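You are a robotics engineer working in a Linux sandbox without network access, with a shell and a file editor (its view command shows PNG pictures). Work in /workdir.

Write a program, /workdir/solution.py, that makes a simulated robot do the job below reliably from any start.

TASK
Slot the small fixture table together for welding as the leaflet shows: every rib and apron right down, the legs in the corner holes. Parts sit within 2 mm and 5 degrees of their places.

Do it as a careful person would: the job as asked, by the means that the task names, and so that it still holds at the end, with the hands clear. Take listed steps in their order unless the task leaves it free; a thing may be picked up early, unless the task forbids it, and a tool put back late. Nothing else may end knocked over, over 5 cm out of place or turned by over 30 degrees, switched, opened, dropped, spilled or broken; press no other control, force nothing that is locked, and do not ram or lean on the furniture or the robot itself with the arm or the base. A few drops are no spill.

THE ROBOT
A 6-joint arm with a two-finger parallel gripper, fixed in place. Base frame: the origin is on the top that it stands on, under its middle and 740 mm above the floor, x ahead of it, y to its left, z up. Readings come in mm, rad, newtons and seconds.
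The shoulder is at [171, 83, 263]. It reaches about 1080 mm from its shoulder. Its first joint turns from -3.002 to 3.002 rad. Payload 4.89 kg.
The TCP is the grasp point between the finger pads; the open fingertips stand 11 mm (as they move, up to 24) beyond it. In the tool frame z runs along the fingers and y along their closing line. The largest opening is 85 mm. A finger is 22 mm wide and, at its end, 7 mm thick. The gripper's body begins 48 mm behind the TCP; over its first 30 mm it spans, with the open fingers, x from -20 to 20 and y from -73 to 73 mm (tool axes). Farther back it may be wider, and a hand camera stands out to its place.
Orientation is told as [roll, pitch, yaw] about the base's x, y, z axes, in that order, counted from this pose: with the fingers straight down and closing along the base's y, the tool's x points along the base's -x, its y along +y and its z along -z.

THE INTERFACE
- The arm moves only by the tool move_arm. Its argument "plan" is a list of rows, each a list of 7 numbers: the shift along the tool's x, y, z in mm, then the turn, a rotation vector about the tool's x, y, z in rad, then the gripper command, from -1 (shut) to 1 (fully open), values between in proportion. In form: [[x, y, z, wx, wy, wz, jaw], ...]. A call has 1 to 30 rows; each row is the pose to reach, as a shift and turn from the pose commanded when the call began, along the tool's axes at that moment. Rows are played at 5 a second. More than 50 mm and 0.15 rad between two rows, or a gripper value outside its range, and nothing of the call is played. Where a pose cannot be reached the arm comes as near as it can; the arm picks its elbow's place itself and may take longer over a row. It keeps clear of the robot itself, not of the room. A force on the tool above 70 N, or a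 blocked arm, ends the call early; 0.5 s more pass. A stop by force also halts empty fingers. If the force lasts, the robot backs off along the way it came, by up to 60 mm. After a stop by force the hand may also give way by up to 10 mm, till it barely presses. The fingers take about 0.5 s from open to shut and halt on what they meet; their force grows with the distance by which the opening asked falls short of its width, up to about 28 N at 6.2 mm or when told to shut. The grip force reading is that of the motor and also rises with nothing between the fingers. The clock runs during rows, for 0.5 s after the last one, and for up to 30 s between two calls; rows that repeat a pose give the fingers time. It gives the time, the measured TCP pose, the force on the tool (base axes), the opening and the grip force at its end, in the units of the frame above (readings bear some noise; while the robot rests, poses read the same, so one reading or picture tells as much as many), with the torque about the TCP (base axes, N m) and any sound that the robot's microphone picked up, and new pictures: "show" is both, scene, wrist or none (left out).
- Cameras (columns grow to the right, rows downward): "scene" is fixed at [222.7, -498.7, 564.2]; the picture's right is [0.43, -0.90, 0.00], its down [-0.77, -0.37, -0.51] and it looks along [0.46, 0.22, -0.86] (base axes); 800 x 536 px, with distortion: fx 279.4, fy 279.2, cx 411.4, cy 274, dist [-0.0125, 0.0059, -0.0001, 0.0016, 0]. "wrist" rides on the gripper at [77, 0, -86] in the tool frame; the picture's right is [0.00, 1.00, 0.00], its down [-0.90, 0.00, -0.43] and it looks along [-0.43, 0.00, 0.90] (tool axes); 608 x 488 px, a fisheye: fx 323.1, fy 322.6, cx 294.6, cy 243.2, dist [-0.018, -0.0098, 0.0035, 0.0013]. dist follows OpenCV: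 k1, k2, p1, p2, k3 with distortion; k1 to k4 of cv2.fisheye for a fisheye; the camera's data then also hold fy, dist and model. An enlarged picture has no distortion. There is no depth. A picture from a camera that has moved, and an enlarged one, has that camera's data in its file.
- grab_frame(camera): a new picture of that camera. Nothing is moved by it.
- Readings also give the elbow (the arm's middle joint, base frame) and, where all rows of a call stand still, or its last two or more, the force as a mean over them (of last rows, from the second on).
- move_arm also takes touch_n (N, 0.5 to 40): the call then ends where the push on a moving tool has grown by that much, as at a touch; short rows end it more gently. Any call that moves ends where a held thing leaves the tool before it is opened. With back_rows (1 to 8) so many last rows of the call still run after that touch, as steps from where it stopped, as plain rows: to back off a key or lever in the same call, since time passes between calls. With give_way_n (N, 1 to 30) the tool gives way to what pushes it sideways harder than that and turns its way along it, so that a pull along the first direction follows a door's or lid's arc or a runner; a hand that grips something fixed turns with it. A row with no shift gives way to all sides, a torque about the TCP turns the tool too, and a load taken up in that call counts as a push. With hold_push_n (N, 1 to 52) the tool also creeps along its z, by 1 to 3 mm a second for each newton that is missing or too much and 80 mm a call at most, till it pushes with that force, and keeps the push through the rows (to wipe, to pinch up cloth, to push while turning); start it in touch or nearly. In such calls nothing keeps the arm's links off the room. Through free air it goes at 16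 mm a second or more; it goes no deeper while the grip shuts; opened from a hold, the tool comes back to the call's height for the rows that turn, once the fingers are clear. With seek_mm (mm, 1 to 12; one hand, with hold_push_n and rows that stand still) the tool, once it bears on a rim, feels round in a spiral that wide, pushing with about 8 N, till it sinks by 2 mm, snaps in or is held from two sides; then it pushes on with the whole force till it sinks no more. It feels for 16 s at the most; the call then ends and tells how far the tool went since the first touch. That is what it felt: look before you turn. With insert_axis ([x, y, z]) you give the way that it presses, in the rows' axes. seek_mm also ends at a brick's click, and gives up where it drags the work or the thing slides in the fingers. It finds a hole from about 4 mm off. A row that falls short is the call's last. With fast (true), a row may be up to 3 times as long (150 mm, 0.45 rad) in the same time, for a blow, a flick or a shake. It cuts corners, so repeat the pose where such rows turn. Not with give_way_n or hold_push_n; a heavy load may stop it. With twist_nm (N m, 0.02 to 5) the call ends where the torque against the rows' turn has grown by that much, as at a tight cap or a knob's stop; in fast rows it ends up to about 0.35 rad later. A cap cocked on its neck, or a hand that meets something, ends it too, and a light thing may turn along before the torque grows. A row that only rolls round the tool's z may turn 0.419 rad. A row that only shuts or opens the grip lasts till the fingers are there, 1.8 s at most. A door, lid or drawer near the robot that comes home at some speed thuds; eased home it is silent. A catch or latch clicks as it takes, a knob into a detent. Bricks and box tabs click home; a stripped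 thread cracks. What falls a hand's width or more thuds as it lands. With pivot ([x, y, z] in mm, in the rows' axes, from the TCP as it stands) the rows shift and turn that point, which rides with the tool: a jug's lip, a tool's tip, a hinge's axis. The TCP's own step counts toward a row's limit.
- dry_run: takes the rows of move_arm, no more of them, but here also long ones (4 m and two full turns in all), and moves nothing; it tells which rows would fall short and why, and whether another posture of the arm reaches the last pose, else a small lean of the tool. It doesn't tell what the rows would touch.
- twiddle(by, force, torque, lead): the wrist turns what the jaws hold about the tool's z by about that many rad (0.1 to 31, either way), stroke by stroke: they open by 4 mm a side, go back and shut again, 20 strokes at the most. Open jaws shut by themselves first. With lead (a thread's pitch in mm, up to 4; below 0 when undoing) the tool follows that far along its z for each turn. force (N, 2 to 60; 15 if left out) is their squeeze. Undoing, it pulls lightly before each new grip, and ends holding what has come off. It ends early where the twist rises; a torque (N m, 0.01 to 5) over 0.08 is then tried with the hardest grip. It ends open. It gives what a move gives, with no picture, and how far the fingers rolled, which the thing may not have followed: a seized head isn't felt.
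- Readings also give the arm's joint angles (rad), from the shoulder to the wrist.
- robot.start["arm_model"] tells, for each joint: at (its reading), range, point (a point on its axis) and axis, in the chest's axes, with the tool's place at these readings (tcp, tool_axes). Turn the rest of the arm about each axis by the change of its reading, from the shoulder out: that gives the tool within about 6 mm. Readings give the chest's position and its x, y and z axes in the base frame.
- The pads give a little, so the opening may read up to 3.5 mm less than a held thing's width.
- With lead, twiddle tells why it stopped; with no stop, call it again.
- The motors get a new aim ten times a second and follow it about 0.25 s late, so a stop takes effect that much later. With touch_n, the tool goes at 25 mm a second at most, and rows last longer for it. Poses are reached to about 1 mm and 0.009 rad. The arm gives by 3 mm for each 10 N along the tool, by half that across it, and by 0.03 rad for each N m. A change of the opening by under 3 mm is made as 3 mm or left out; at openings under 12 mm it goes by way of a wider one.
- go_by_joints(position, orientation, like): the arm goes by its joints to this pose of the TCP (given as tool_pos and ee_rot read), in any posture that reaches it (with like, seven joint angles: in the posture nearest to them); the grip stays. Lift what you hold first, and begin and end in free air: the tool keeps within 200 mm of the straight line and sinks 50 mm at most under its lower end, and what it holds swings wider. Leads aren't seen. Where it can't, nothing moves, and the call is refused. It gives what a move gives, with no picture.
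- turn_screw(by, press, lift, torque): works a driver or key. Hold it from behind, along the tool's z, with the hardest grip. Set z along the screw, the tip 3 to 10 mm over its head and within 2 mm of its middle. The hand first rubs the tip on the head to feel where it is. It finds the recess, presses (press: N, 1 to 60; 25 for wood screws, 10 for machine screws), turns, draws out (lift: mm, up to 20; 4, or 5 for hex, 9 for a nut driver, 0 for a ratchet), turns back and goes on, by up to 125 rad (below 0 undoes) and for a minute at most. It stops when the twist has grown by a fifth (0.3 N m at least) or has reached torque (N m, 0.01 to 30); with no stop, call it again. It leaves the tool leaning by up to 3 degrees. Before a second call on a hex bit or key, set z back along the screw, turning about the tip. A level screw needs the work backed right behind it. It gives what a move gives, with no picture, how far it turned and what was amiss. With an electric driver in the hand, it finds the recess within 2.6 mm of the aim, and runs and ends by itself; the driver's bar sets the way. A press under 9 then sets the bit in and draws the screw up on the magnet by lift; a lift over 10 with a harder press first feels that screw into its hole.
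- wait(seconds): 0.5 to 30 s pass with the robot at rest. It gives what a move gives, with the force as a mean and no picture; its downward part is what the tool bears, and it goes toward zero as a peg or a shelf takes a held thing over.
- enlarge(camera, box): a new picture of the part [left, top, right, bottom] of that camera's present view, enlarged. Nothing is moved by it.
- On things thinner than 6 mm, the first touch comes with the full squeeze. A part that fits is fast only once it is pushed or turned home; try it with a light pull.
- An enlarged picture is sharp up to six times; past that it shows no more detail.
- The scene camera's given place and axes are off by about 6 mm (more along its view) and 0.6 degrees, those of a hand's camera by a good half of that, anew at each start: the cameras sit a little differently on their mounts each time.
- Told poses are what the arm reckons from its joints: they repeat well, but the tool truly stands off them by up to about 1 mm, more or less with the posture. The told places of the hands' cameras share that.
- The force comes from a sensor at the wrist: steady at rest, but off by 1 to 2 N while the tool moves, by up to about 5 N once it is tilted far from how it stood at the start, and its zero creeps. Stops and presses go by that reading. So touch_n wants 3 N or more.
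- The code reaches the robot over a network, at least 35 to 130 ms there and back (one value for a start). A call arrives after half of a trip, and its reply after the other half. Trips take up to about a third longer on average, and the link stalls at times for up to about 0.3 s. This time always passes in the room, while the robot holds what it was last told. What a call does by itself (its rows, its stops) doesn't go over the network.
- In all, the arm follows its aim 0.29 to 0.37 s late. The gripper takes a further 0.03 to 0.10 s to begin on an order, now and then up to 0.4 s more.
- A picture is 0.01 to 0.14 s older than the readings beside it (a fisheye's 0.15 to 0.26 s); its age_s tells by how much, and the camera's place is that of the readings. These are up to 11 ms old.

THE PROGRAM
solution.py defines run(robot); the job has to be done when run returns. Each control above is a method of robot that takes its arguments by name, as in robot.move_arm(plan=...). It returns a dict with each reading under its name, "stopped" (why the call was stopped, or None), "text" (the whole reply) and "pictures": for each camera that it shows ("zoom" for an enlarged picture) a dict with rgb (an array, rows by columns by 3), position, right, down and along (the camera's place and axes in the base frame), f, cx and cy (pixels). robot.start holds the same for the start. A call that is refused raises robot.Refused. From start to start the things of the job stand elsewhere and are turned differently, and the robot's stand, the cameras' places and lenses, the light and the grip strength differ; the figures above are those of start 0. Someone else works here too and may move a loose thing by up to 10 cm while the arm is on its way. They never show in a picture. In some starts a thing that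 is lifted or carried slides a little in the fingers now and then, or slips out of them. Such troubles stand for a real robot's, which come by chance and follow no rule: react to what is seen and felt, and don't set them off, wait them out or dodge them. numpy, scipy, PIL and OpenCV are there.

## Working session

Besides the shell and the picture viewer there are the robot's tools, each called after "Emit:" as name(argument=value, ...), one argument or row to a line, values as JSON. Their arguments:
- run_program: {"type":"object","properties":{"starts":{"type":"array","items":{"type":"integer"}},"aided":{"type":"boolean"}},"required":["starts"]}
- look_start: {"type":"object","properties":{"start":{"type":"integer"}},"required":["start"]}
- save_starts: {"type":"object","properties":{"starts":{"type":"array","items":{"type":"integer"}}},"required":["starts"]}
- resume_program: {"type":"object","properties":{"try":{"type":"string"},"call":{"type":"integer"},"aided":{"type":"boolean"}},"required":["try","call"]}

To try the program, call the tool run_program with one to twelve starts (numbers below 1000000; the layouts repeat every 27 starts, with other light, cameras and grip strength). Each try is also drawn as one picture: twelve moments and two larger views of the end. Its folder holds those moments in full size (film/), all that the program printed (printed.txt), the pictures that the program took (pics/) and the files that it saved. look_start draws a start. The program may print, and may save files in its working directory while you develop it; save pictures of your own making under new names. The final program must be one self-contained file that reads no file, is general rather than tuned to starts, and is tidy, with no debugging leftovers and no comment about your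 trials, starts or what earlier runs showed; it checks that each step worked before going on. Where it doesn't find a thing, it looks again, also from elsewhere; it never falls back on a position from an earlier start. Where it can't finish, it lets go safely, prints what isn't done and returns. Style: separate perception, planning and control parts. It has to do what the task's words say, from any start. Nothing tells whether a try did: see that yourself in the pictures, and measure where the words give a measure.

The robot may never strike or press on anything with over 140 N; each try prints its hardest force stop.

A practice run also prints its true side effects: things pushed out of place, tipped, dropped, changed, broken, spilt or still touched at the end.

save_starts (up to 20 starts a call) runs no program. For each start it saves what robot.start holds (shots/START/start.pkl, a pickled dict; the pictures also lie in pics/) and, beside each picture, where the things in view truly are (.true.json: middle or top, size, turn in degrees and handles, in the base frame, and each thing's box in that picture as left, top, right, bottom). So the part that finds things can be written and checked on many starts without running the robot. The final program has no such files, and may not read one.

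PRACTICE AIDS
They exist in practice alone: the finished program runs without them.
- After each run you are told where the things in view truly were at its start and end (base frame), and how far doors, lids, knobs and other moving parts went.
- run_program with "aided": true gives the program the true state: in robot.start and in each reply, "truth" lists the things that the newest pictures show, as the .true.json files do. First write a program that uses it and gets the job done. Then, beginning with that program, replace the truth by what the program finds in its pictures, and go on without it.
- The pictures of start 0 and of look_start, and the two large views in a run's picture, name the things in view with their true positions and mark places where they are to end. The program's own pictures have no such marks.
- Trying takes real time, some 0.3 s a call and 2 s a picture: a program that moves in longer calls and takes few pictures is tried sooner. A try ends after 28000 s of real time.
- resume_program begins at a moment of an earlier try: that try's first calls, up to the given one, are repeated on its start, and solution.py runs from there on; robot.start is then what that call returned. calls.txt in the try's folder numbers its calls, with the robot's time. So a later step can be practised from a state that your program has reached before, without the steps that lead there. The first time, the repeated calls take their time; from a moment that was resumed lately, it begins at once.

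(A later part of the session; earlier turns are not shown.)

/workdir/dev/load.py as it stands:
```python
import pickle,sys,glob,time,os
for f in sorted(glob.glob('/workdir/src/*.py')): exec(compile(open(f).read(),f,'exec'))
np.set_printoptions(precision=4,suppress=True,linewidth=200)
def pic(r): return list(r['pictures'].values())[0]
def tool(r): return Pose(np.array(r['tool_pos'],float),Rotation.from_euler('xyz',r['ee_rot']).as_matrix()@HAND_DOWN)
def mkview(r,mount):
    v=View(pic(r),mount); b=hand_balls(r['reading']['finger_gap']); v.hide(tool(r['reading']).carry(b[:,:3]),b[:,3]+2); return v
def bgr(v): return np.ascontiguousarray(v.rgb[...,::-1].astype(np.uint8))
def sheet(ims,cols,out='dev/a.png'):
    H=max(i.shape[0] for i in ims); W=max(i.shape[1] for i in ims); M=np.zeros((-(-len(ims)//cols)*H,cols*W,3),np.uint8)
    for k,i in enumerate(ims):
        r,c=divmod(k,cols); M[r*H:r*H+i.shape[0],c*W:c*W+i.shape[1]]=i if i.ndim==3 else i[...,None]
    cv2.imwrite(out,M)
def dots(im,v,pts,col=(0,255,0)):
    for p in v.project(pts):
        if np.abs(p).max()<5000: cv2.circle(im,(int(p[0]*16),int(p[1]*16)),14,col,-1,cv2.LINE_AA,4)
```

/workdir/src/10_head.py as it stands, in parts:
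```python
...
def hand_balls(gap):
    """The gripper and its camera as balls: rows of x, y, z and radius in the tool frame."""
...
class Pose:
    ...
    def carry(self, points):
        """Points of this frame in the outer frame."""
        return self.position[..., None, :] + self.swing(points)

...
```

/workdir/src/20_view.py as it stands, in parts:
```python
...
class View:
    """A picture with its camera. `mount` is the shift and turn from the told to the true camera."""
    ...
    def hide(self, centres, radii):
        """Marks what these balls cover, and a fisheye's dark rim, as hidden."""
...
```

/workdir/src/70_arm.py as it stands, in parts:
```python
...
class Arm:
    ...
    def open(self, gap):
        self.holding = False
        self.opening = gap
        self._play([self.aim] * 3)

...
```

Emit:
run_program(
  starts=[34,29,30,32,36,37,43,44,46,47],
  aided=true,
)

```text
start 34: the program ran to its end; ended at 526 s after 254 calls; force stops 0; side effects: none; picture: runs/010_start34/film.png
truly, at the start (base frame, mm): long rib middle [354.0, -760.0, 27.0], turned 90.0 degrees; long apron middle [318.0, -760.0, 27.0], turned 90.0 degrees; long apron middle [282.0, -760.0, 27.0], turned 90.0 degrees; long rib middle [246.0, -760.0, 27.0], turned 90.0 degrees; cross rib middle [330.0, -232.0, 27.0], turned 180.0 degrees; end apron middle [330.0, -196.0, 27.0], turned 180.0 degrees; cross rib middle [330.0, -160.0, 27.0], turned 180.0 degrees; cross rib middle [330.0, -124.0, 27.0], turned 180.0 degrees; end apron middle [330.0, -88.0, 27.0], turned 180.0 degrees; table leg middle [497.0, -924.0, 41.0], turned -78.0 degrees; table leg middle [509.0, -836.0, 41.0], turned -144.0 degrees; table leg middle [511.0, -698.0, 41.0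], turned -138.0 degrees; table leg middle [468.0, -522.0, 41.0], turned -26.0 degrees
truly, at the end (base frame, mm): long rib middle [355.0, -450.0, 23.0], turned 90.0 degrees; long apron middle [405.0, -450.0, 23.0], turned 90.0 degrees; long apron middle [255.0, -450.0, 23.0], turned 90.0 degrees; long rib middle [305.0, -450.0, 23.0], turned 90.0 degrees; cross rib middle [330.0, -400.0, 23.0], turned 180.0 degrees; end apron middle [330.0, -350.0, 23.0], turned 180.0 degrees; cross rib middle [330.0, -500.0, 23.0], turned 180.0 degrees; cross rib middle [330.0, -450.0, 23.0], turned 180.0 degrees; end apron middle [330.0, -550.0, 23.0], turned 180.0 degrees; table leg middle [380.0, -525.0, 41.0], turned -71.0 degrees; table leg middle [280.0, -525.0, 41.0], turned -159.0 degrees; table leg middle [380.0, -375.0, 41.0], turned -138.0 degrees; table leg middle [280.0, -375.0, 41.0], turned -39.0 degrees; fixture table leaflet middle [12.0, -508.0, 133.0], turned 94.0 degrees
long ri true [ 0. -1.  1.] 1 fit [0.2 0.8] 0.003 0.68 z -0.7 -0.7 OK
long ri true [ 0. -1.  1.] 1 fit [-0.3  1.4] 0.007 0.71 z -0.5 -0.5 OK
long ap true [-1. -0.  1.] 1 fit [-0.2  1. ] 0.001 0.65 z -0.7 -0.7 OK
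long ap true [ -0.  -1. -13.] 0 fit [ 0.3 -0.1] -0.001 0.52 z 7.3 5.5 OK
cross r true [-2.  1.  0.] 1 fit [-0.2  1. ] 0.005 0.66 z -0.2 -0.2 OK
cross r true [-2. -1.  1.] 0 fit [-0.1 -0.3] 0.005 0.61 z -0.5 -0.5 OK
cross r true [-1. -0.  1.] 0 fit [-0.5 -0.2] 0.003 0.61 z -0.9 -0.9 OK
end apr true [-1.  0.  1.] 1 fit [-0.6  0.3] -0.002 0.82 z -0.9 -0.9 OK
end apr true [-1. -1.  1.] 0 fit [-0.2 -0.4] -0.002 0.76 z -0.8 -0.8 OK
leg tilt 30 gap 24.9 w -6.3 true [3. 1. 0.] 0 z 5.2 -0.4 [380.0, -525.0, 41.0] 0
leg tilt 15 gap 24.9 w -3.8 true [-0.  0. -0.] 0 z 1.2 1.2 [280.0, -525.0, 41.0] 0
leg tilt 0 gap 24.9 w -5.0 true [ 0.  0. -0.] 0 z 0.6 0.6 [380.0, -375.0, 41.0] 0
leg tilt 0 gap 24.4 w -3.5 true [ 1.  0. -0.] 0 z 4.2 -1.3 [280.0, -375.0, 41.0] 0

start 29: the program ran to its end; ended at 543 s after 255 calls; force stops 0; side effects: none; picture: runs/010_start29/film.png
truly, at the start (base frame, mm): long rib middle [354.0, -710.0, 27.0], turned 90.0 degrees; long apron middle [318.0, -710.0, 27.0], turned 90.0 degrees; long apron middle [282.0, -710.0, 27.0], turned 90.0 degrees; long rib middle [246.0, -710.0, 27.0], turned 90.0 degrees; cross rib middle [330.0, -182.0, 27.0], turned -180.0 degrees; end apron middle [330.0, -146.0, 27.0], turned -180.0 degrees; cross rib middle [330.0, -110.0, 27.0], turned -180.0 degrees; cross rib middle [330.0, -74.0, 27.0], turned -180.0 degrees; end apron middle [330.0, -38.0, 27.0], turned -180.0 degrees; table leg middle [485.0, -861.0, 41.0], turned -60.0 degrees; table leg middle [440.0, -735.0, 46.0], turned 90.0 degrees; table leg middle [510.0, -766.0, 41.0], turned -168.0 degrees; table leg middle [465.0, -574.0, 41.0], turned -48.0 degrees; fixture table leaflet middle [55.0, -451.0, 133.0], turned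 102.0 degrees
truly, at the end (base frame, mm): long rib middle [355.0, -400.0, 23.0], turned 90.0 degrees; long apron middle [405.0, -400.0, 23.0], turned 90.0 degrees; long apron middle [255.0, -400.0, 23.0], turned 90.0 degrees; long rib middle [305.0, -400.0, 23.0], turned 90.0 degrees; cross rib middle [330.0, -350.0, 23.0], turned 180.0 degrees; end apron middle [330.0, -300.0, 23.0], turned -180.0 degrees; cross rib middle [330.0, -450.0, 23.0], turned 180.0 degrees; cross rib middle [330.0, -400.0, 23.0], turned 180.0 degrees; end apron middle [330.0, -500.0, 23.0], turned 180.0 degrees; table leg middle [380.0, -475.0, 41.0], turned -53.0 degrees; table leg middle [280.0, -475.0, 41.0], turned 83.0 degrees; table leg middle [380.0, -325.0, 41.0], turned -162.0 degrees; table leg middle [280.0, -325.0, 41.0], turned -56.0 degrees; fixture table leaflet middle [55.0, -451.0, 133.0], turned 102.0 degrees
long ri true [0. 0. 0.] 0 fit [-0.6  0.6] -0.002 0.69 z -0.2 -0.2 OK
long ri true [ 0. -0.  1.] 0 fit [0.2 0.5] -0.002 0.77 z -0.5 -0.5 OK
long ap true [-0. -1.  1.] 0 fit [-0.4  0.1] -0.002 0.69 z -0.2 -0.2 OK
long ap true [-0. -0.  0.] 0 fit [-0.3  0.2] 0.0 0.78 z -0.7 -0.7 OK
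cross r true [-1.  0.  1.] 0 fit [-0.3  0.5] 0.0 1.0 z -1.0 -1.0 OK
cross r true [-1.  0.  1.] 1 fit [-0.2  0.9] -0.0 1.0 z -0.3 -0.3 OK
cross r true [-1. -0.  1.] 0 fit [-0.2 -0.3] 0.002 0.96 z 17.5 -1.0 OK
end apr true [-1. -2. -5.] 1 fit [ 1.8 -1. ] 0.001 0.67 z 21.8 4.0 OK
end apr true [-1.  0.  1.] 1 fit [-0.5  0.8] -0.001 0.94 z -1.2 -1.2 OK
leg tilt 15 gap 24.8 w -3.6 true [-0.  0. -0.] 1 z -0.1 -0.1 [380.0, -475.0, 41.0] 0
leg tilt 0 gap 24.8 w -4.3 true [-0.  0.  1.] 0 z -1.4 -1.4 [280.0, -475.0, 41.0] 0
leg tilt 0 gap 24.3 w -3.7 true [-0.  1.  0.] 0 z 3.8 -0.7 [380.0, -325.0, 41.0] 0
leg tilt 0 gap 24.8 w -4.1 true [ 0.  0. -0.] 0 z -1.4 -1.4 [280.0, -325.0, 41.0] 0

start 30: the program ran to its end; ended at 536 s after 255 calls; force stops 0; side effects: none; picture: runs/010_start30/film.png
truly, at the start (base frame, mm): long rib middle [354.0, -810.0, 27.0], turned 90.0 degrees; long apron middle [318.0, -810.0, 27.0], turned 90.0 degrees; long apron middle [282.0, -810.0, 27.0], turned 90.0 degrees; long rib middle [246.0, -810.0, 27.0], turned 90.0 degrees; cross rib middle [330.0, -282.0, 27.0], turned 180.0 degrees; end apron middle [330.0, -246.0, 27.0], turned 180.0 degrees; cross rib middle [330.0, -210.0, 27.0], turned 180.0 degrees; cross rib middle [330.0, -174.0, 27.0], turned 180.0 degrees; end apron middle [330.0, -138.0, 27.0], turned 180.0 degrees; table leg middle [403.0, -948.0, 41.0], turned 30.0 degrees; table leg middle [511.0, -891.0, 41.0], turned -167.0 degrees; table leg middle [506.0, -774.0, 41.0], turned -139.0 degrees; table leg middle [465.0, -647.0, 41.0], turned -124.0 degrees
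truly, at the end (base frame, mm): long rib middle [355.0, -500.0, 23.0], turned 90.0 degrees; long apron middle [405.0, -500.0, 23.0], turned 90.0 degrees; long apron middle [255.0, -500.0, 23.0], turned 90.0 degrees; long rib middle [305.0, -500.0, 23.0], turned 90.0 degrees; cross rib middle [330.0, -450.0, 23.0], turned 180.0 degrees; end apron middle [330.0, -400.0, 23.0], turned 180.0 degrees; cross rib middle [330.0, -550.0, 23.0], turned 180.0 degrees; cross rib middle [330.0, -500.0, 23.0], turned -180.0 degrees; end apron middle [330.0, -600.0, 23.0], turned 180.0 degrees; table leg middle [380.0, -575.0, 41.0], turned 30.0 degrees; table leg middle [280.0, -575.0, 41.0], turned 179.0 degrees; table leg middle [380.0, -425.0, 41.0], turned -140.0 degrees; table leg middle [280.0, -425.0, 41.0], turned -139.0 degrees; fixture table leaflet middle [36.0, -536.0, 133.0], turned 80.0 degrees
long ri true [0. 1. 1.] 0 fit [-0.  -0.8] -0.004 0.67 z 3.4 -0.9 OK
long ri true [0. 1. 0.] 1 fit [-0.5 -1.2] -0.001 0.58 z 5.0 -0.7 OK
long ap true [0. 0. 1.] 1 fit [-0.4 -1.2] -0.007 0.56 z -0.8 -0.8 OK
long ap true [0. 0. 1.] 1 fit [-0.1 -1.5] -0.001 0.69 z 4.8 -0.8 OK
cross r true [0. 1. 2.] 1 fit [-0.9  1.5] -0.001 0.65 z -1.6 -1.6 OK
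cross r true [ 0. -1.  2.] 1 fit [-0.3 -0. ] 0.003 0.9 z -0.8 -0.8 OK
cross r true [ 1. -0.  0.] 1 fit [-0.4  0.5] -0.003 0.71 z -0.6 -0.6 OK
end apr true [2. 0. 2.] 0 fit [-0.2  0.2] -0.007 0.92 z -1.4 -1.4 OK
end apr true [ 1. -1.  1.] 0 fit [-0.1  0.5] 0.001 0.73 z -0.5 -0.5 OK
leg tilt 30 gap 25.0 w -5.6 true [-0. -0. -0.] 0 z 1.3 1.3 [380.0, -575.0, 41.0] 0
leg tilt 30 gap 24.6 w -4.2 true [-0. -1. -0.] 1 z 5.9 -0.2 [280.0, -575.0, 41.0] 0
leg tilt 0 gap 25.0 w -3.7 true [1. 0. 0.] 0 z 0.5 0.5 [380.0, -425.0, 41.0] 0
leg tilt 0 gap 24.6 w -3.8 true [ 0.  0. -1.] 0 z -0.1 -0.1 [280.0, -425.0, 41.0] 0

start 32: the program ran to its end; ended at 477 s after 220 calls; force stops 0; side effects: none; picture: runs/010_start32/film.png
truly, at the start (base frame, mm): long rib middle [354.0, -760.0, 27.0], turned 90.0 degrees; long apron middle [318.0, -760.0, 27.0], turned 90.0 degrees; long apron middle [282.0, -760.0, 27.0], turned 90.0 degrees; long rib middle [246.0, -760.0, 27.0], turned 90.0 degrees; cross rib middle [330.0, -232.0, 27.0], turned -180.0 degrees; end apron middle [330.0, -196.0, 27.0], turned -180.0 degrees; cross rib middle [330.0, -160.0, 27.0], turned -180.0 degrees; cross rib middle [330.0, -124.0, 27.0], turned -180.0 degrees; end apron middle [330.0, -88.0, 27.0], turned -180.0 degrees; table leg middle [501.0, -846.0, 12.0], turned 91.0 degrees; table leg middle [503.0, -772.0, 41.0], turned -93.0 degrees; table leg middle [494.0, -629.0, 41.0], turned 2.0 degrees; table leg middle [468.0, -497.0, 41.0], turned 28.0 degrees; fixture table leaflet middle [9.0, -523.0, 133.0], turned 85.0 degrees
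truly, at the end (base frame, mm): long rib middle [355.0, -450.0, 23.0], turned 90.0 degrees; long apron middle [405.0, -450.0, 23.0], turned 90.0 degrees; long apron middle [256.0, -641.0, 20.0], turned 93.0 degrees; long rib middle [305.0, -450.0, 23.0], turned 90.0 degrees; cross rib middle [330.0, -400.0, 23.0], turned 180.0 degrees; end apron middle [330.0, -350.0, 23.0], turned -180.0 degrees; cross rib middle [330.0, -500.0, 23.0], turned 180.0 degrees; cross rib middle [330.0, -450.0, 23.0], turned -180.0 degrees; end apron middle [331.0, -550.0, 27.0], turned 180.0 degrees; table leg middle [380.0, -525.0, 41.0], turned 171.0 degrees; table leg middle [503.0, -772.0, 41.0], turned -93.0 degrees; table leg middle [494.0, -629.0, 41.0], turned 2.0 degrees; table leg middle [468.0, -497.0, 41.0], turned 28.0 degrees; fixture table leaflet middle [9.0, -523.0, 133.0], turned 85.0 degrees
thing slipped out of the fingers carry dt 4.6 moved [-19. 213.  35.] row stopped in row 12: of 18
     [([405.0, -450.0, 23.0], 90.0, 0), ([257.0, -641.0, 20.0], 92.0, 90)]
long apron MISSING 0.28440366972477066 [{'name': 'long apron', 'centre': [405.0, -450.0, 23.0], 'size': [220.0, 4.0, 46.0], 'yaw': 90.0, 'tilt': 0, 'foot_top_z': [1.0, 46.0]}, {'name': 'long apron', 'centre': [257.0, -641.0, 20.0], 'size': [220.0, 4.0, 46.0], 'yaw': 92.0, 'tilt': 90, 'foot_top_z': [6.0, 34.0]}]
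cross r true [-1.  3.  1.] 1 fit [-0.6  1.7] -0.003 1.0 z -1.4 -1.4 OK
cross r true [-1. -0. -6.] 1 fit [ 2.  -1.1] -0.003 0.54 z 7.6 4.8 OK
cross r true [-1.  1.  0.] 1 fit [ 0.3 -0.2] 0.015 0.96 z -0.7 -0.7 OK
end apr true [-1. -1.  1.] 1 fit [-0.1 -1.2] 0.011 0.84 z 18.7 3.2 BAD {'name': 'end apron', 'centre': [331.0, -550.0, 27.0], 'size': [170.0, 4.0, 46.0], 'yaw': 180.0, 'tilt': 2, 'foot_top_z': [1.0, 53.0]}
end apr true [-1.  1.  1.] 0 fit [ 0.1 -0.8] -0.001 1.0 z -0.9 -0.9 OK
leg tilt 30 gap 24.6 w -3.2 true [-0.  0.  1.] 90 z 0.2 0.2 [498.0, -351.0, 12.0] 90
leg tilt 30 gap 24.6 w -3.7 true [ 1. -0. -1.] 0 z 5.2 -0.2 [380.0, -525.0, 41.0] 0
leg SETBACK the arm did not get where it was sent pick dt 37.7 moved [ -42. -260.   75.] row None
Traceback (most recent call last):
  File "solution.py", line 1199, in job
    if p: arm.move(*plan_travel(reach, arm.aim, p, balls(), solids()), rest=2); look('leg', (185, 130, 405, 350))
          ~~~~~~~~^^^^^^^^^^^^^^^^^^^^^^^^^^^^^^^^^^^^^^^^^^^^^^^^^^^^^^^^^^^^
  File "solution.py", line 1046, in move
    raise Setback("the arm did not get where it was sent")
<run_path>.Setback: the arm did not get where it was sent

During handling of the above exception, another exception occurred:

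Traceback (most recent call last):
  File "solution.py", line 1108, in run
    try: job(robot)
         ~~~^^^^^^^
  File "solution.py", line 1228, in job
    print('    ', [(t['centre'], t['yaw'], t['tilt']) for t in fallen('table leg', w)])
                                                               ~~~~~~^^^^^^^^^^^^^^^^
  File "solution.py", line 1149, in fallen
    arm.open(85); arm.move(arm.aim.shifted(max(0, 170 - arm.aim.position[2]) * UP)); be = reach.bearing(where); where = np.array([*where[:2], 20.])
                  ~~~~~~~~^^^^^^^^^^^^^^^^^^^^^^^^^^^^^^^^^^^^^^^^^^^^^^^^^^^^^^^^^
  File "solution.py", line 1046, in move
    raise Setback("the arm did not get where it was sent")
<run_path>.Setback: the arm did not get where it was sent

start 36: the program ran to its end; ended at 484 s after 238 calls; force stops 0; side effects: none; picture: runs/010_start36/film.png
truly, at the start (base frame, mm): long rib middle [354.0, -810.0, 27.0], turned 90.0 degrees; long apron middle [318.0, -810.0, 27.0], turned 90.0 degrees; long apron middle [282.0, -810.0, 27.0], turned 90.0 degrees; long rib middle [246.0, -810.0, 27.0], turned 90.0 degrees; cross rib middle [330.0, -282.0, 27.0], turned -180.0 degrees; end apron middle [330.0, -246.0, 27.0], turned -180.0 degrees; cross rib middle [330.0, -210.0, 27.0], turned -180.0 degrees; cross rib middle [330.0, -174.0, 27.0], turned -180.0 degrees; end apron middle [330.0, -138.0, 27.0], turned -180.0 degrees; table leg middle [464.0, -952.0, 12.0], turned 13.0 degrees; table leg middle [519.0, -875.0, 41.0], turned -167.0 degrees; table leg middle [516.0, -754.0, 41.0], turned 46.0 degrees; table leg middle [417.0, -667.0, 41.0], turned -129.0 degrees; fixture table leaflet middle [-12.0, -457.0, 133.0],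 turned 96.0 degrees
truly, at the end (base frame, mm): long rib middle [355.0, -500.0, 23.0], turned 90.0 degrees; long apron middle [405.0, -500.0, 23.0], turned 90.0 degrees; long apron middle [255.0, -500.0, 23.0], turned 90.0 degrees; long rib middle [305.0, -500.0, 23.0], turned 90.0 degrees; cross rib middle [330.0, -450.0, 23.0], turned -180.0 degrees; end apron middle [330.0, -400.0, 23.0], turned 180.0 degrees; cross rib middle [330.0, -550.0, 23.0], turned 180.0 degrees; cross rib middle [330.0, -500.0, 23.0], turned 180.0 degrees; end apron middle [330.0, -600.0, 23.0], turned 180.0 degrees; table leg middle [464.0, -952.0, 12.0], turned 13.0 degrees; table leg middle [280.0, -575.0, 41.0], turned 178.0 degrees; table leg middle [380.0, -425.0, 41.0], turned 46.0 degrees; table leg middle [280.0, -425.0, 41.0], turned -137.0 degrees; fixture table leaflet middle [-12.0, -457.0, 133.0], turned 96.0 degrees
long ri true [ 1. -1.  0.] 0 fit [ 0.4 -0.8] -0.002 0.73 z -0.5 -0.5 OK
long ri true [1. 0. 1.] 0 fit [-0.2 -0.1] 0.008 0.67 z 4.9 -0.5 OK
long ap true [1. 0. 0.] 0 fit [ 0.1 -0.2] 0.001 0.65 z 3.8 -1.1 OK
long ap true [ 1. -1.  1.] 0 fit [-0.5 -0.3] 0.001 0.78 z -0.9 -0.9 OK
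cross r true [-1.  1.  1.] 0 fit [-0.6  2.1] 0.003 0.7 z -1.2 -1.2 OK
cross r true [-1. -1.  1.] 1 fit [-0.2 -0. ] 0.006 0.81 z -0.2 -0.2 OK
cross r true [-0. -1.  1.] 1 fit [-0.1  0.6] 0.001 0.71 z -0.8 -0.8 OK
end apr true [-0.  0.  1.] 0 fit [-0.2  0.7] 0.008 0.9 z -1.1 -1.1 OK
end apr true [-0.  0.  1.] 1 fit [-0.4  1.1] 0.001 0.76 z -1.1 -1.1 OK
no plan [ 473.16675546 -991.70558014   12.        ]
leg tilt 30 gap 24.3 w -3.2 true [ 1.  1. -1.] 1 z 0.7 0.7 [280.0, -575.0, 41.0] 0
leg tilt 0 gap 24.9 w -4.1 true [ 0.  1. -0.] 0 z 5.9 0.4 [380.0, -425.0, 41.0] 0
leg tilt 0 gap 24.9 w -3.3 true [ 1.  0. -0.] 0 z 0.8 0.8 [280.0, -425.0, 41.0] 0

start 37: the program ran to its end; ended at 515 s after 252 calls; force stops 0; side effects: none; picture: runs/010_start37/film.png
truly, at the start (base frame, mm): long rib middle [354.0, -810.0, 27.0], turned 90.0 degrees; long apron middle [318.0, -810.0, 27.0], turned 90.0 degrees; long apron middle [282.0, -810.0, 27.0], turned 90.0 degrees; long rib middle [246.0, -810.0, 27.0], turned 90.0 degrees; cross rib middle [330.0, -282.0, 27.0], turned -180.0 degrees; end apron middle [330.0, -246.0, 27.0], turned -180.0 degrees; cross rib middle [330.0, -210.0, 27.0], turned -180.0 degrees; cross rib middle [330.0, -174.0, 27.0], turned -180.0 degrees; end apron middle [330.0, -138.0, 27.0], turned -180.0 degrees; table leg middle [440.0, -885.0, 46.0], turned 90.0 degrees; table leg middle [501.0, -846.0, 41.0], turned 117.0 degrees; table leg middle [492.0, -599.0, 41.0], turned 100.0 degrees; table leg middle [485.0, -524.0, 41.0], turned 112.0 degrees
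truly, at the end (base frame, mm): long rib middle [355.0, -500.0, 23.0], turned 90.0 degrees; long apron middle [405.0, -500.0, 23.0], turned 90.0 degrees; long apron middle [255.0, -500.0, 23.0], turned 90.0 degrees; long rib middle [305.0, -500.0, 23.0], turned 90.0 degrees; cross rib middle [330.0, -450.0, 23.0], turned -180.0 degrees; end apron middle [330.0, -400.0, 23.0], turned -180.0 degrees; cross rib middle [330.0, -550.0, 23.0], turned -180.0 degrees; cross rib middle [330.0, -500.0, 23.0], turned -180.0 degrees; end apron middle [330.0, -600.0, 23.0], turned -180.0 degrees; table leg middle [380.0, -575.0, 41.0], turned 90.0 degrees; table leg middle [280.0, -575.0, 41.0], turned 102.0 degrees; table leg middle [380.0, -425.0, 41.0], turned 100.0 degrees; table leg middle [280.0, -425.0, 41.0], turned 89.0 degrees; fixture table leaflet middle [86.0, -587.0, 133.0], turned 99.0 degrees
long ri true [ 1. -0.  1.] 0 fit [-0.6  0.2] -0.004 0.63 z -0.7 -0.7 OK
long ri true [1. 0. 0.] 0 fit [-0.1  0.9] -0.002 0.65 z -0.4 -0.4 OK
long ap true [ 2. -0.  0.] 0 fit [-0.   0.1] -0.001 0.63 z -0.5 -0.5 OK
long ap true [ 1. -0.  0.] 1 fit [-0.1  0.4] 0.005 0.73 z -0.6 -0.6 OK
cross r true [-1.  1.  1.] 1 fit [-0.3  2.2] 0.002 0.59 z -1.5 -1.5 OK
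cross r true [-1. -1.  1.] 1 fit [-0.6  0.3] 0.006 0.57 z -0.6 -0.6 OK
cross r true [-1. -1.  1.] 0 fit [ 0.  -0.1] 0.0 0.59 z -0.6 -0.6 OK
end apr true [0. 0. 1.] 0 fit [-0.1  0.8] -0.001 0.61 z -1.5 -1.5 OK
end apr true [-1. -1.  1.] 1 fit [-0.2  0.7] -0.002 0.71 z -0.7 -0.7 OK
leg tilt 15 gap 24.8 w -3.9 true [ 1.  1. -0.] 0 z 0.7 0.7 [380.0, -575.0, 41.0] 0
leg tilt 15 gap 24.8 w -3.7 true [-0.  1. -1.] 0 z 1.3 1.3 [280.0, -575.0, 41.0] 0
leg tilt 0 gap 24.4 w -4.6 true [ 1.  1. -0.] 0 z 4.8 0.6 [380.0, -425.0, 41.0] 0
leg tilt 0 gap 24.8 w -3.7 true [-1. -0.  0.] 0 z -2.5 -2.5 [280.0, -425.0, 41.0] 0

start 43: the program ran to its end; ended at 536 s after 264 calls; force stops 0; side effects: none; picture: runs/010_start43/film.png
truly, at the start (base frame, mm): long rib middle [354.0, -710.0, 27.0], turned 90.0 degrees; long apron middle [318.0, -710.0, 27.0], turned 90.0 degrees; long apron middle [282.0, -710.0, 27.0], turned 90.0 degrees; long rib middle [246.0, -710.0, 27.0], turned 90.0 degrees; cross rib middle [330.0, -182.0, 27.0], turned -180.0 degrees; end apron middle [330.0, -146.0, 27.0], turned -180.0 degrees; cross rib middle [330.0, -110.0, 27.0], turned -180.0 degrees; cross rib middle [330.0, -74.0, 27.0], turned -180.0 degrees; end apron middle [330.0, -38.0, 27.0], turned -180.0 degrees; table leg middle [413.0, -872.0, 41.0], turned -170.0 degrees; table leg middle [440.0, -735.0, 46.0], turned 90.0 degrees; table leg middle [508.0, -684.0, 41.0], turned -158.0 degrees; table leg middle [475.0, -510.0, 41.0], turned 47.0 degrees; fixture table leaflet middle [82.0, -501.0, 133.0], turned 96.0 degrees
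truly, at the end (base frame, mm): long rib middle [355.0, -400.0, 23.0], turned 90.0 degrees; long apron middle [405.0, -400.0, 23.0], turned 90.0 degrees; long apron middle [255.0, -400.0, 23.0], turned 90.0 degrees; long rib middle [257.0, -653.0, 41.0], turned 92.0 degrees; cross rib middle [330.0, -350.0, 23.0], turned 180.0 degrees; end apron middle [330.0, -300.0, 23.0], turned -180.0 degrees; cross rib middle [330.0, -450.0, 23.0], turned 180.0 degrees; cross rib middle [330.0, -400.0, 23.0], turned -180.0 degrees; end apron middle [330.0, -500.0, 23.0], turned -180.0 degrees; table leg middle [375.0, -677.0, 15.0], turned -48.0 degrees; table leg middle [280.0, -475.0, 41.0], turned 83.0 degrees; table leg middle [380.0, -325.0, 41.0], turned -139.0 degrees; table leg middle [280.0, -325.0, 41.0], turned 31.0 degrees; fixture table leaflet middle [82.0, -501.0, 133.0], turned 96.0 degrees
long ri true [-2. -0.  1.] 0 fit [-0.3 -0.5] -0.003 0.62 z -0.4 -0.4 OK
long rib SETBACK the held thing slipped out of the fingers carry dt 3.9 moved [ 23. 116.  69.] row stopped in row 10: of 19
     [([257.0, -656.0, 41.0], 90.0, 11)]
long rib MISSING 0.24324324324324326 [{'name': 'long rib', 'centre': [355.0, -400.0, 23.0], 'size': [220.0, 4.0, 46.0], 'yaw': 90.0, 'tilt': 0, 'foot_top_z': [1.0, 46.0]}, {'name': 'long rib', 'centre': [257.0, -656.0, 41.0], 'size': [220.0, 4.0, 46.0], 'yaw': 90.0, 'tilt': 11, 'foot_top_z': [-2.0, 85.0]}]
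long ap true [-1. -0.  1.] 1 fit [ 0.2 -0.3] -0.004 0.76 z -0.6 -0.6 OK
long ap true [-2. -1.  1.] 0 fit [-0.4 -1. ] -0.009 0.78 z 4.3 -1.2 OK
cross r true [0. 3. 2.] 1 fit [-0.3  1.8] -0.001 0.57 z -1.6 -1.6 OK
cross r true [0. 1. 1.] 0 fit [-0.1 -0.5] 0.003 0.64 z -0.7 -0.7 OK
cross r true [0. 1. 1.] 0 fit [-0.3 -0.4] 0.004 0.76 z -0.6 -0.6 OK
end apr true [0. 1. 2.] 1 fit [-0.6 -0.1] -0.003 0.77 z -1.6 -1.6 OK
end apr true [-0.  1.  2.] 1 fit [-0.4 -0.5] -0.0 0.78 z -1.2 -1.2 OK
leg SETBACK the held thing slipped out of the fingers carry dt 4.7 moved [-18. 195.  83.] row stopped in row 13:
     [([375.0, -677.0, 15.0], -48.0, 93), ([440.0, -735.0, 46.0], 90.0, 0), ([508.0, -684.0, 41.0], -158.0, 0), ([475.0, -510.0, 41.0], 47.0, 0)]
leg tilt 0 gap 24.9 w -3.6 true [0. 0. 1.] 0 z 0.1 0.1 [280.0, -475.0, 41.0] 0
leg tilt 0 gap 24.9 w -4.2 true [1. 0. 0.] 0 z 3.8 -2.5 [380.0, -325.0, 41.0] 0
leg tilt 0 gap 24.9 w -3.9 true [ 1.  1. -0.] 0 z 3.5 -2.4 [280.0, -325.0, 41.0] 0

start 44: the program ran to its end; ended at 545 s after 254 calls; force stops 0; side effects: none; picture: runs/010_start44/film.png
truly, at the start (base frame, mm): long rib middle [354.0, -710.0, 27.0], turned 90.0 degrees; long apron middle [318.0, -710.0, 27.0], turned 90.0 degrees; long apron middle [282.0, -710.0, 27.0], turned 90.0 degrees; long rib middle [246.0, -710.0, 27.0], turned 90.0 degrees; cross rib middle [330.0, -182.0, 27.0], turned 180.0 degrees; end apron middle [330.0, -146.0, 27.0], turned 180.0 degrees; cross rib middle [330.0, -110.0, 27.0], turned 180.0 degrees; cross rib middle [330.0, -74.0, 27.0], turned 180.0 degrees; end apron middle [330.0, -38.0, 27.0], turned 180.0 degrees; table leg middle [460.0, -846.0, 41.0], turned 110.0 degrees; table leg middle [505.0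, -778.0, 41.0], turned -116.0 degrees; table leg middle [480.0, -575.0, 41.0], turned -176.0 degrees; table leg middle [384.0, -622.0, 41.0], turned -179.0 degrees; fixture table leaflet middle [4.0, -473.0, 133.0], turned 94.0 degrees
truly, at the end (base frame, mm): long rib middle [355.0, -400.0, 23.0], turned 90.0 degrees; long apron middle [405.0, -400.0, 23.0], turned 90.0 degrees; long apron middle [255.0, -400.0, 23.0], turned 90.0 degrees; long rib middle [305.0, -400.0, 23.0], turned 90.0 degrees; cross rib middle [330.0, -350.0, 23.0], turned -180.0 degrees; end apron middle [330.0, -300.0, 23.0], turned -180.0 degrees; cross rib middle [330.0, -450.0, 23.0], turned -180.0 degrees; cross rib middle [330.0, -400.0, 23.0], turned -180.0 degrees; end apron middle [330.0, -500.0, 23.0], turned 180.0 degrees; table leg middle [380.0, -475.0, 41.0], turned 117.0 degrees; table leg middle [280.0, -475.0, 41.0], turned -131.0 degrees; table leg middle [380.0, -325.0, 41.0], turned -168.0 degrees; table leg middle [280.0, -325.0, 41.0], turned -179.0 degrees; fixture table leaflet middle [4.0, -473.0, 133.0], turned 94.0 degrees
long ri true [0. 1. 1.] 1 fit [-0.4 -0.7] 0.001 0.62 z -0.5 -0.5 OK
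long ri true [0. 1. 1.] 1 fit [-0.2 -1.5] -0.004 0.63 z 3.8 -1.4 OK
long ap true [ 1.  0. -0.] 1 fit [ 0.2 -1. ] -0.0 0.69 z -0.1 -0.1 OK
long ap true [1. 1. 1.] 0 fit [-0.1 -0.9] 0.003 0.67 z -0.6 -0.6 OK
cross r true [ 1. -1.  2.] 1 fit [0.  0.7] -0.005 0.84 z -1.2 -1.2 OK
cross r true [ 0. -0.  2.] 1 fit [-0.6  0.3] -0.001 0.73 z -1.2 -1.2 OK
cross r true [ 1. -1.  1.] 0 fit [-0.3  0.2] -0.0 0.78 z -1.2 -1.2 OK
end apr true [ 1. -2.  1.] 1 fit [ 0.2 -0.6] 0.0 0.84 z -0.3 -0.3 OK
end apr true [ 1. -0.  1.] 0 fit [0.  0.2] -0.001 0.88 z -0.7 -0.7 OK
leg tilt 15 gap 24.8 w -4.3 true [ 1. -0.  0.] 0 z 0.1 0.1 [380.0, -475.0, 41.0] 0
leg tilt 0 gap 24.8 w -4.0 true [0. 0. 0.] 1 z 5.5 -0.0 [280.0, -475.0, 41.0] 0
leg tilt 0 gap 24.8 w -4.2 true [-1.  0.  0.] 0 z 1.0 1.0 [380.0, -325.0, 41.0] 0
leg tilt 0 gap 24.8 w -3.7 true [-1. -0. -1.] 0 z 1.2 1.2 [280.0, -325.0, 41.0] 0

start 46: the program ran to its end; ended at 535 s after 253 calls; force stops 0; side effects: none; picture: runs/010_start46/film.png
truly, at the start (base frame, mm): long rib middle [304.0, -860.0, 27.0], turned 90.0 degrees; long apron middle [268.0, -860.0, 27.0], turned 90.0 degrees; long apron middle [232.0, -860.0, 27.0], turned 90.0 degrees; long rib middle [196.0, -860.0, 27.0], turned 90.0 degrees; cross rib middle [280.0, -332.0, 27.0], turned -180.0 degrees; end apron middle [280.0, -296.0, 27.0], turned -180.0 degrees; cross rib middle [280.0, -260.0, 27.0], turned -180.0 degrees; cross rib middle [280.0, -224.0, 27.0], turned -180.0 degrees; end apron middle [280.0, -188.0, 27.0], turned -180.0 degrees; table leg middle [480.0, -830.0, 41.0], turned 171.0 degrees; table leg middle [464.0, -770.0, 41.0], turned 97.0 degrees; table leg middle [390.0, -835.0, 46.0], turned 90.0 degrees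; table leg middle [433.0, -702.0, 41.0], turned 96.0 degrees; fixture table leaflet middle [-43.0, -572.0, 133.0], turned 74.0 degrees
truly, at the end (base frame, mm): long rib middle [306.0, -550.0, 23.0], turned 90.0 degrees; long apron middle [356.0, -550.0, 23.0], turned 90.0 degrees; long apron middle [206.0, -550.0, 23.0], turned 90.0 degrees; long rib middle [255.0, -550.0, 23.0], turned 90.0 degrees; cross rib middle [280.0, -500.0, 23.0], turned -180.0 degrees; end apron middle [280.0, -450.0, 23.0], turned -180.0 degrees; cross rib middle [280.0, -600.0, 23.0], turned -180.0 degrees; cross rib middle [280.0, -550.0, 23.0], turned -180.0 degrees; end apron middle [281.0, -650.0, 36.0], turned -180.0 degrees; table leg middle [331.0, -625.0, 41.0], turned 171.0 degrees; table leg middle [230.0, -625.0, 41.0], turned 79.0 degrees; table leg middle [330.0, -475.0, 41.0], turned 90.0 degrees; table leg middle [230.0, -475.0, 41.0], turned 89.0 degrees; fixture table leaflet middle [-43.0, -572.0, 133.0], turned 74.0 degrees
long ri true [-0.  0.  1.] 0 fit [0.2 0.3] 0.005 0.71 z -0.2 -0.2 OK
long ri true [-1. -1.  1.] 0 fit [-0.7  0.5] 0.0 0.73 z 3.6 -1.0 OK
long ap true [-0. -0.  1.] 0 fit [-1.2  0.4] -0.002 0.7 z 3.5 -1.7 OK
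long ap true [-0. -0.  0.] 1 fit [-0.4  1.1] 0.001 0.74 z 4.8 -0.6 OK
cross r true [-1. -1.  0.] 0 fit [ 0.2 -0.7] 0.002 0.98 z -0.6 -0.6 OK
cross r true [-1.  0.  0.] 0 fit [ 0.  -0.6] 0.003 0.98 z -0.8 -0.8 OK
cross r true [-1.  0.  1.] 0 fit [-0.1 -0.8] 0.003 0.96 z -0.4 -0.4 OK
end apr true [-1. -1.  1.] 1 fit [ 0.3 -1.2] 0.001 0.84 z 18.3 11.8 BAD {'name': 'end apron', 'centre': [281.0, -650.0, 36.0], 'size': [170.0, 4.0, 46.0], 'yaw': -180.0, 'tilt': 5, 'foot_top_z': [6.0, 65.0]}
end apr true [-0.  0.  1.] 1 fit [ 0.4 -0.4] -0.0 0.92 z 11.8 -1.0 OK
leg tilt 15 gap 24.8 w -4.4 true [-1.  0.  0.] 1 z -0.7 -0.7 [331.0, -625.0, 41.0] 0
leg tilt 0 gap 24.8 w -4.6 true [-1.  1.  0.] 0 z 3.7 -1.8 [230.0, -625.0, 41.0] 0
leg tilt 0 gap 24.8 w -3.5 true [ 0. -0.  1.] 0 z -3.0 -3.0 [330.0, -475.0, 41.0] 0
leg tilt 0 gap 24.8 w -3.4 true [-0.  0. -1.] 1 z 0.8 0.8 [230.0, -475.0, 41.0] 0

start 47: the program ran to its end; ended at 553 s after 254 calls; force stops 0; side effects: none; picture: runs/010_start47/film.png
truly, at the start (base frame, mm): long rib middle [354.0, -710.0, 27.0], turned 90.0 degrees; long apron middle [318.0, -710.0, 27.0], turned 90.0 degrees; long apron middle [282.0, -710.0, 27.0], turned 90.0 degrees; long rib middle [246.0, -710.0, 27.0], turned 90.0 degrees; cross rib middle [330.0, -182.0, 27.0], turned -180.0 degrees; end apron middle [330.0, -146.0, 27.0], turned -180.0 degrees; cross rib middle [330.0, -110.0, 27.0], turned -180.0 degrees; cross rib middle [330.0, -74.0, 27.0], turned -180.0 degrees; end apron middle [330.0, -38.0, 27.0], turned -180.0 degrees; table leg middle [365.0, -882.0, 41.0], turned -12.0 degrees; table leg middle [511.0, -776.0, 41.0], turned -22.0 degrees; table leg middle [471.0, -693.0, 41.0], turned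 164.0 degrees; table leg middle [462.0, -553.0, 41.0], turned 127.0 degrees; fixture table leaflet middle [96.0, -444.0, 133.0], turned 95.0 degrees
truly, at the end (base frame, mm): long rib middle [355.0, -400.0, 23.0], turned 90.0 degrees; long apron middle [405.0, -400.0, 23.0], turned 90.0 degrees; long apron middle [255.0, -400.0, 23.0], turned 90.0 degrees; long rib middle [305.0, -400.0, 23.0], turned 90.0 degrees; cross rib middle [330.0, -350.0, 23.0], turned -180.0 degrees; end apron middle [330.0, -300.0, 23.0], turned 180.0 degrees; cross rib middle [330.0, -450.0, 23.0], turned -180.0 degrees; cross rib middle [330.0, -400.0, 23.0], turned -180.0 degrees; end apron middle [330.0, -500.0, 23.0], turned 180.0 degrees; table leg middle [380.0, -475.0, 41.0], turned 3.0 degrees; table leg middle [280.0, -475.0, 41.0], turned -37.0 degrees; table leg middle [380.0, -325.0, 41.0], turned 172.0 degrees; table leg middle [280.0, -325.0, 41.0], turned 120.0 degrees; fixture table leaflet middle [96.0, -444.0, 133.0], turned 95.0 degrees
long ri true [ 1. -1.  1.] 0 fit [-0.1  0.1] 0.005 0.73 z -1.2 -1.2 OK
long ri true [0. 0. 0.] 0 fit [-0.3  0.2] 0.0 0.72 z 3.5 -1.0 OK
long ap true [2. 0. 1.] 0 fit [0.4 0.4] 0.003 0.67 z 4.0 -0.9 OK
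long ap true [ 1. -1.  1.] 0 fit [-0.5 -0.1] 0.005 0.75 z -1.1 -1.1 OK
cross r true [-1. -2.  1.] 0 fit [-0.5 -0.7] 0.0 0.75 z -0.9 -0.9 OK
cross r true [-0. -1.  0.] 0 fit [-0.2 -0.2] -0.0 0.62 z -0.5 -0.5 OK
cross r true [ 0. -1.  1.] 0 fit [-0.1  0.1] 0.002 0.67 z -0.9 -0.9 OK
end apr true [ 0. -3.  1.] 1 fit [ 0.1 -1. ] 0.0 0.82 z -0.3 -0.3 OK
end apr true [ 0. -1.  2.] 0 fit [-0.2  0.5] 0.003 0.76 z -1.3 -1.3 OK
leg tilt 15 gap 24.9 w -5.0 true [-0. -0. -0.] 1 z -1.1 -1.1 [380.0, -475.0, 41.0] 0
leg tilt 0 gap 24.9 w -4.5 true [-0. -0.  0.] 1 z 0.2 0.2 [280.0, -475.0, 41.0] 0
leg tilt 0 gap 24.9 w -4.3 true [-0. -0.  1.] 0 z -0.9 -0.9 [380.0, -325.0, 41.0] 0
leg tilt 0 gap 24.9 w -3.1 true [0. 0. 0.] 1 z -0.0 -0.0 [280.0, -325.0, 41.0] 0
```

```bash
cd /workdir && cat >> dev/load.py <<'E'
def runlog(name):
    o=pickle.load(open(f'/workdir/runs/{name}/out.pkl','rb'))
    return o
def lview(o,e,mount=True):
    p=dict(pic(e)); p['rgb']=cv2.imdecode(p['rgb'],1)
    v=View(p,o['mount'] if mount else None)
    if mount:
        b=hand_balls(e['reading']['finger_gap']); v.hide(tool(e['reading']).carry(b[:,:3]),b[:,3]+1.5)
    return v
def tagged(o,*tags): return [e for e in o['log'] if e['tag'] in tags and e['call'] in ('enlarge','grab_frame')]
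def label(im,t): cv2.putText(im,str(t),(5,20),0,0.6,(0,255,255),2); return im
E
python - <<'E'
exec(open('dev/load.py').read())
ims=[]
for n in ('010_start32','010_start43'):
    o=runlog(n); E=tagged(o,'fallenz'); print(n,len(E))
    ims+=[label(bgr(lview(o,e)),n+' %d'%e['n']) for e in E[:3]]
    if '43' in n: ims+=[label(bgr(lview(o,e)),n+' %d'%e['n']) for e in E[3:6]]
sheet(ims,3)
o=runlog('010_start32')
for e in o['log'][-3:]: print(e['call'],e['reading']['tool_pos'],e['reading']['ee_rot'],e['text'][-330:])
E
```

```text
010_start32 3
010_start43 6
move_arm [432.6, -584.6, 105.5] [0.075, 0.944, -0.676] .257]
elbow: [257.1, -375.1, 303.1]
out of reach, approached as far as the arm can: row 4 (row 4: joint 3 at its end (1 is at the shoulder); short by 9.0 mm and 0.035 rad)
joints allow a turn about the tool's z of: [3.316, -2.793]
chest position: [-0.1, -0.0, 262.9]
chest axes: [[1.0, 0.0, 0.0], [0.0, 1.0, 0.0], [0.0, 0.0, 1.0]]
move_arm [432.6, -584.4, 105.4] [0.075, 0.944, -0.676] 4, 3.27, 0.31]
torque: [-0.27, -0.29, 0.1]
finger_gap: 85.0
finger_force: 0.1
joint angles: [-1.103, 1.477, 0.0, 0.033, 0.592, 1.841, -0.255]
elbow: [257.1, -375.1, 303.1]
joints allow a turn about the tool's z of: [3.316, -2.793]
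chest position: [-0.1, -0.0, 262.9]
chest axes: [[1.0, 0.0, 0.0], [0.0, 1.0, 0.0], [0.0, 0.0, 1.0]]
move_arm [431.3, -583.5, 138.0] [0.065, 0.939, -0.684] 0.253]
elbow: [256.0, -373.0, 321.0]
out of reach, approached as far as the arm can: row 2 (row 2: joint 3 at its end (1 is at the shoulder); short by 33.0 mm and 0.0 rad)
joints allow a turn about the tool's z of: [3.316, -2.793]
chest position: [-0.1, -0.0, 262.9]
chest axes: [[1.0, 0.0, 0.0], [0.0, 1.0, 0.0], [0.0, 0.0, 1.0]]
```

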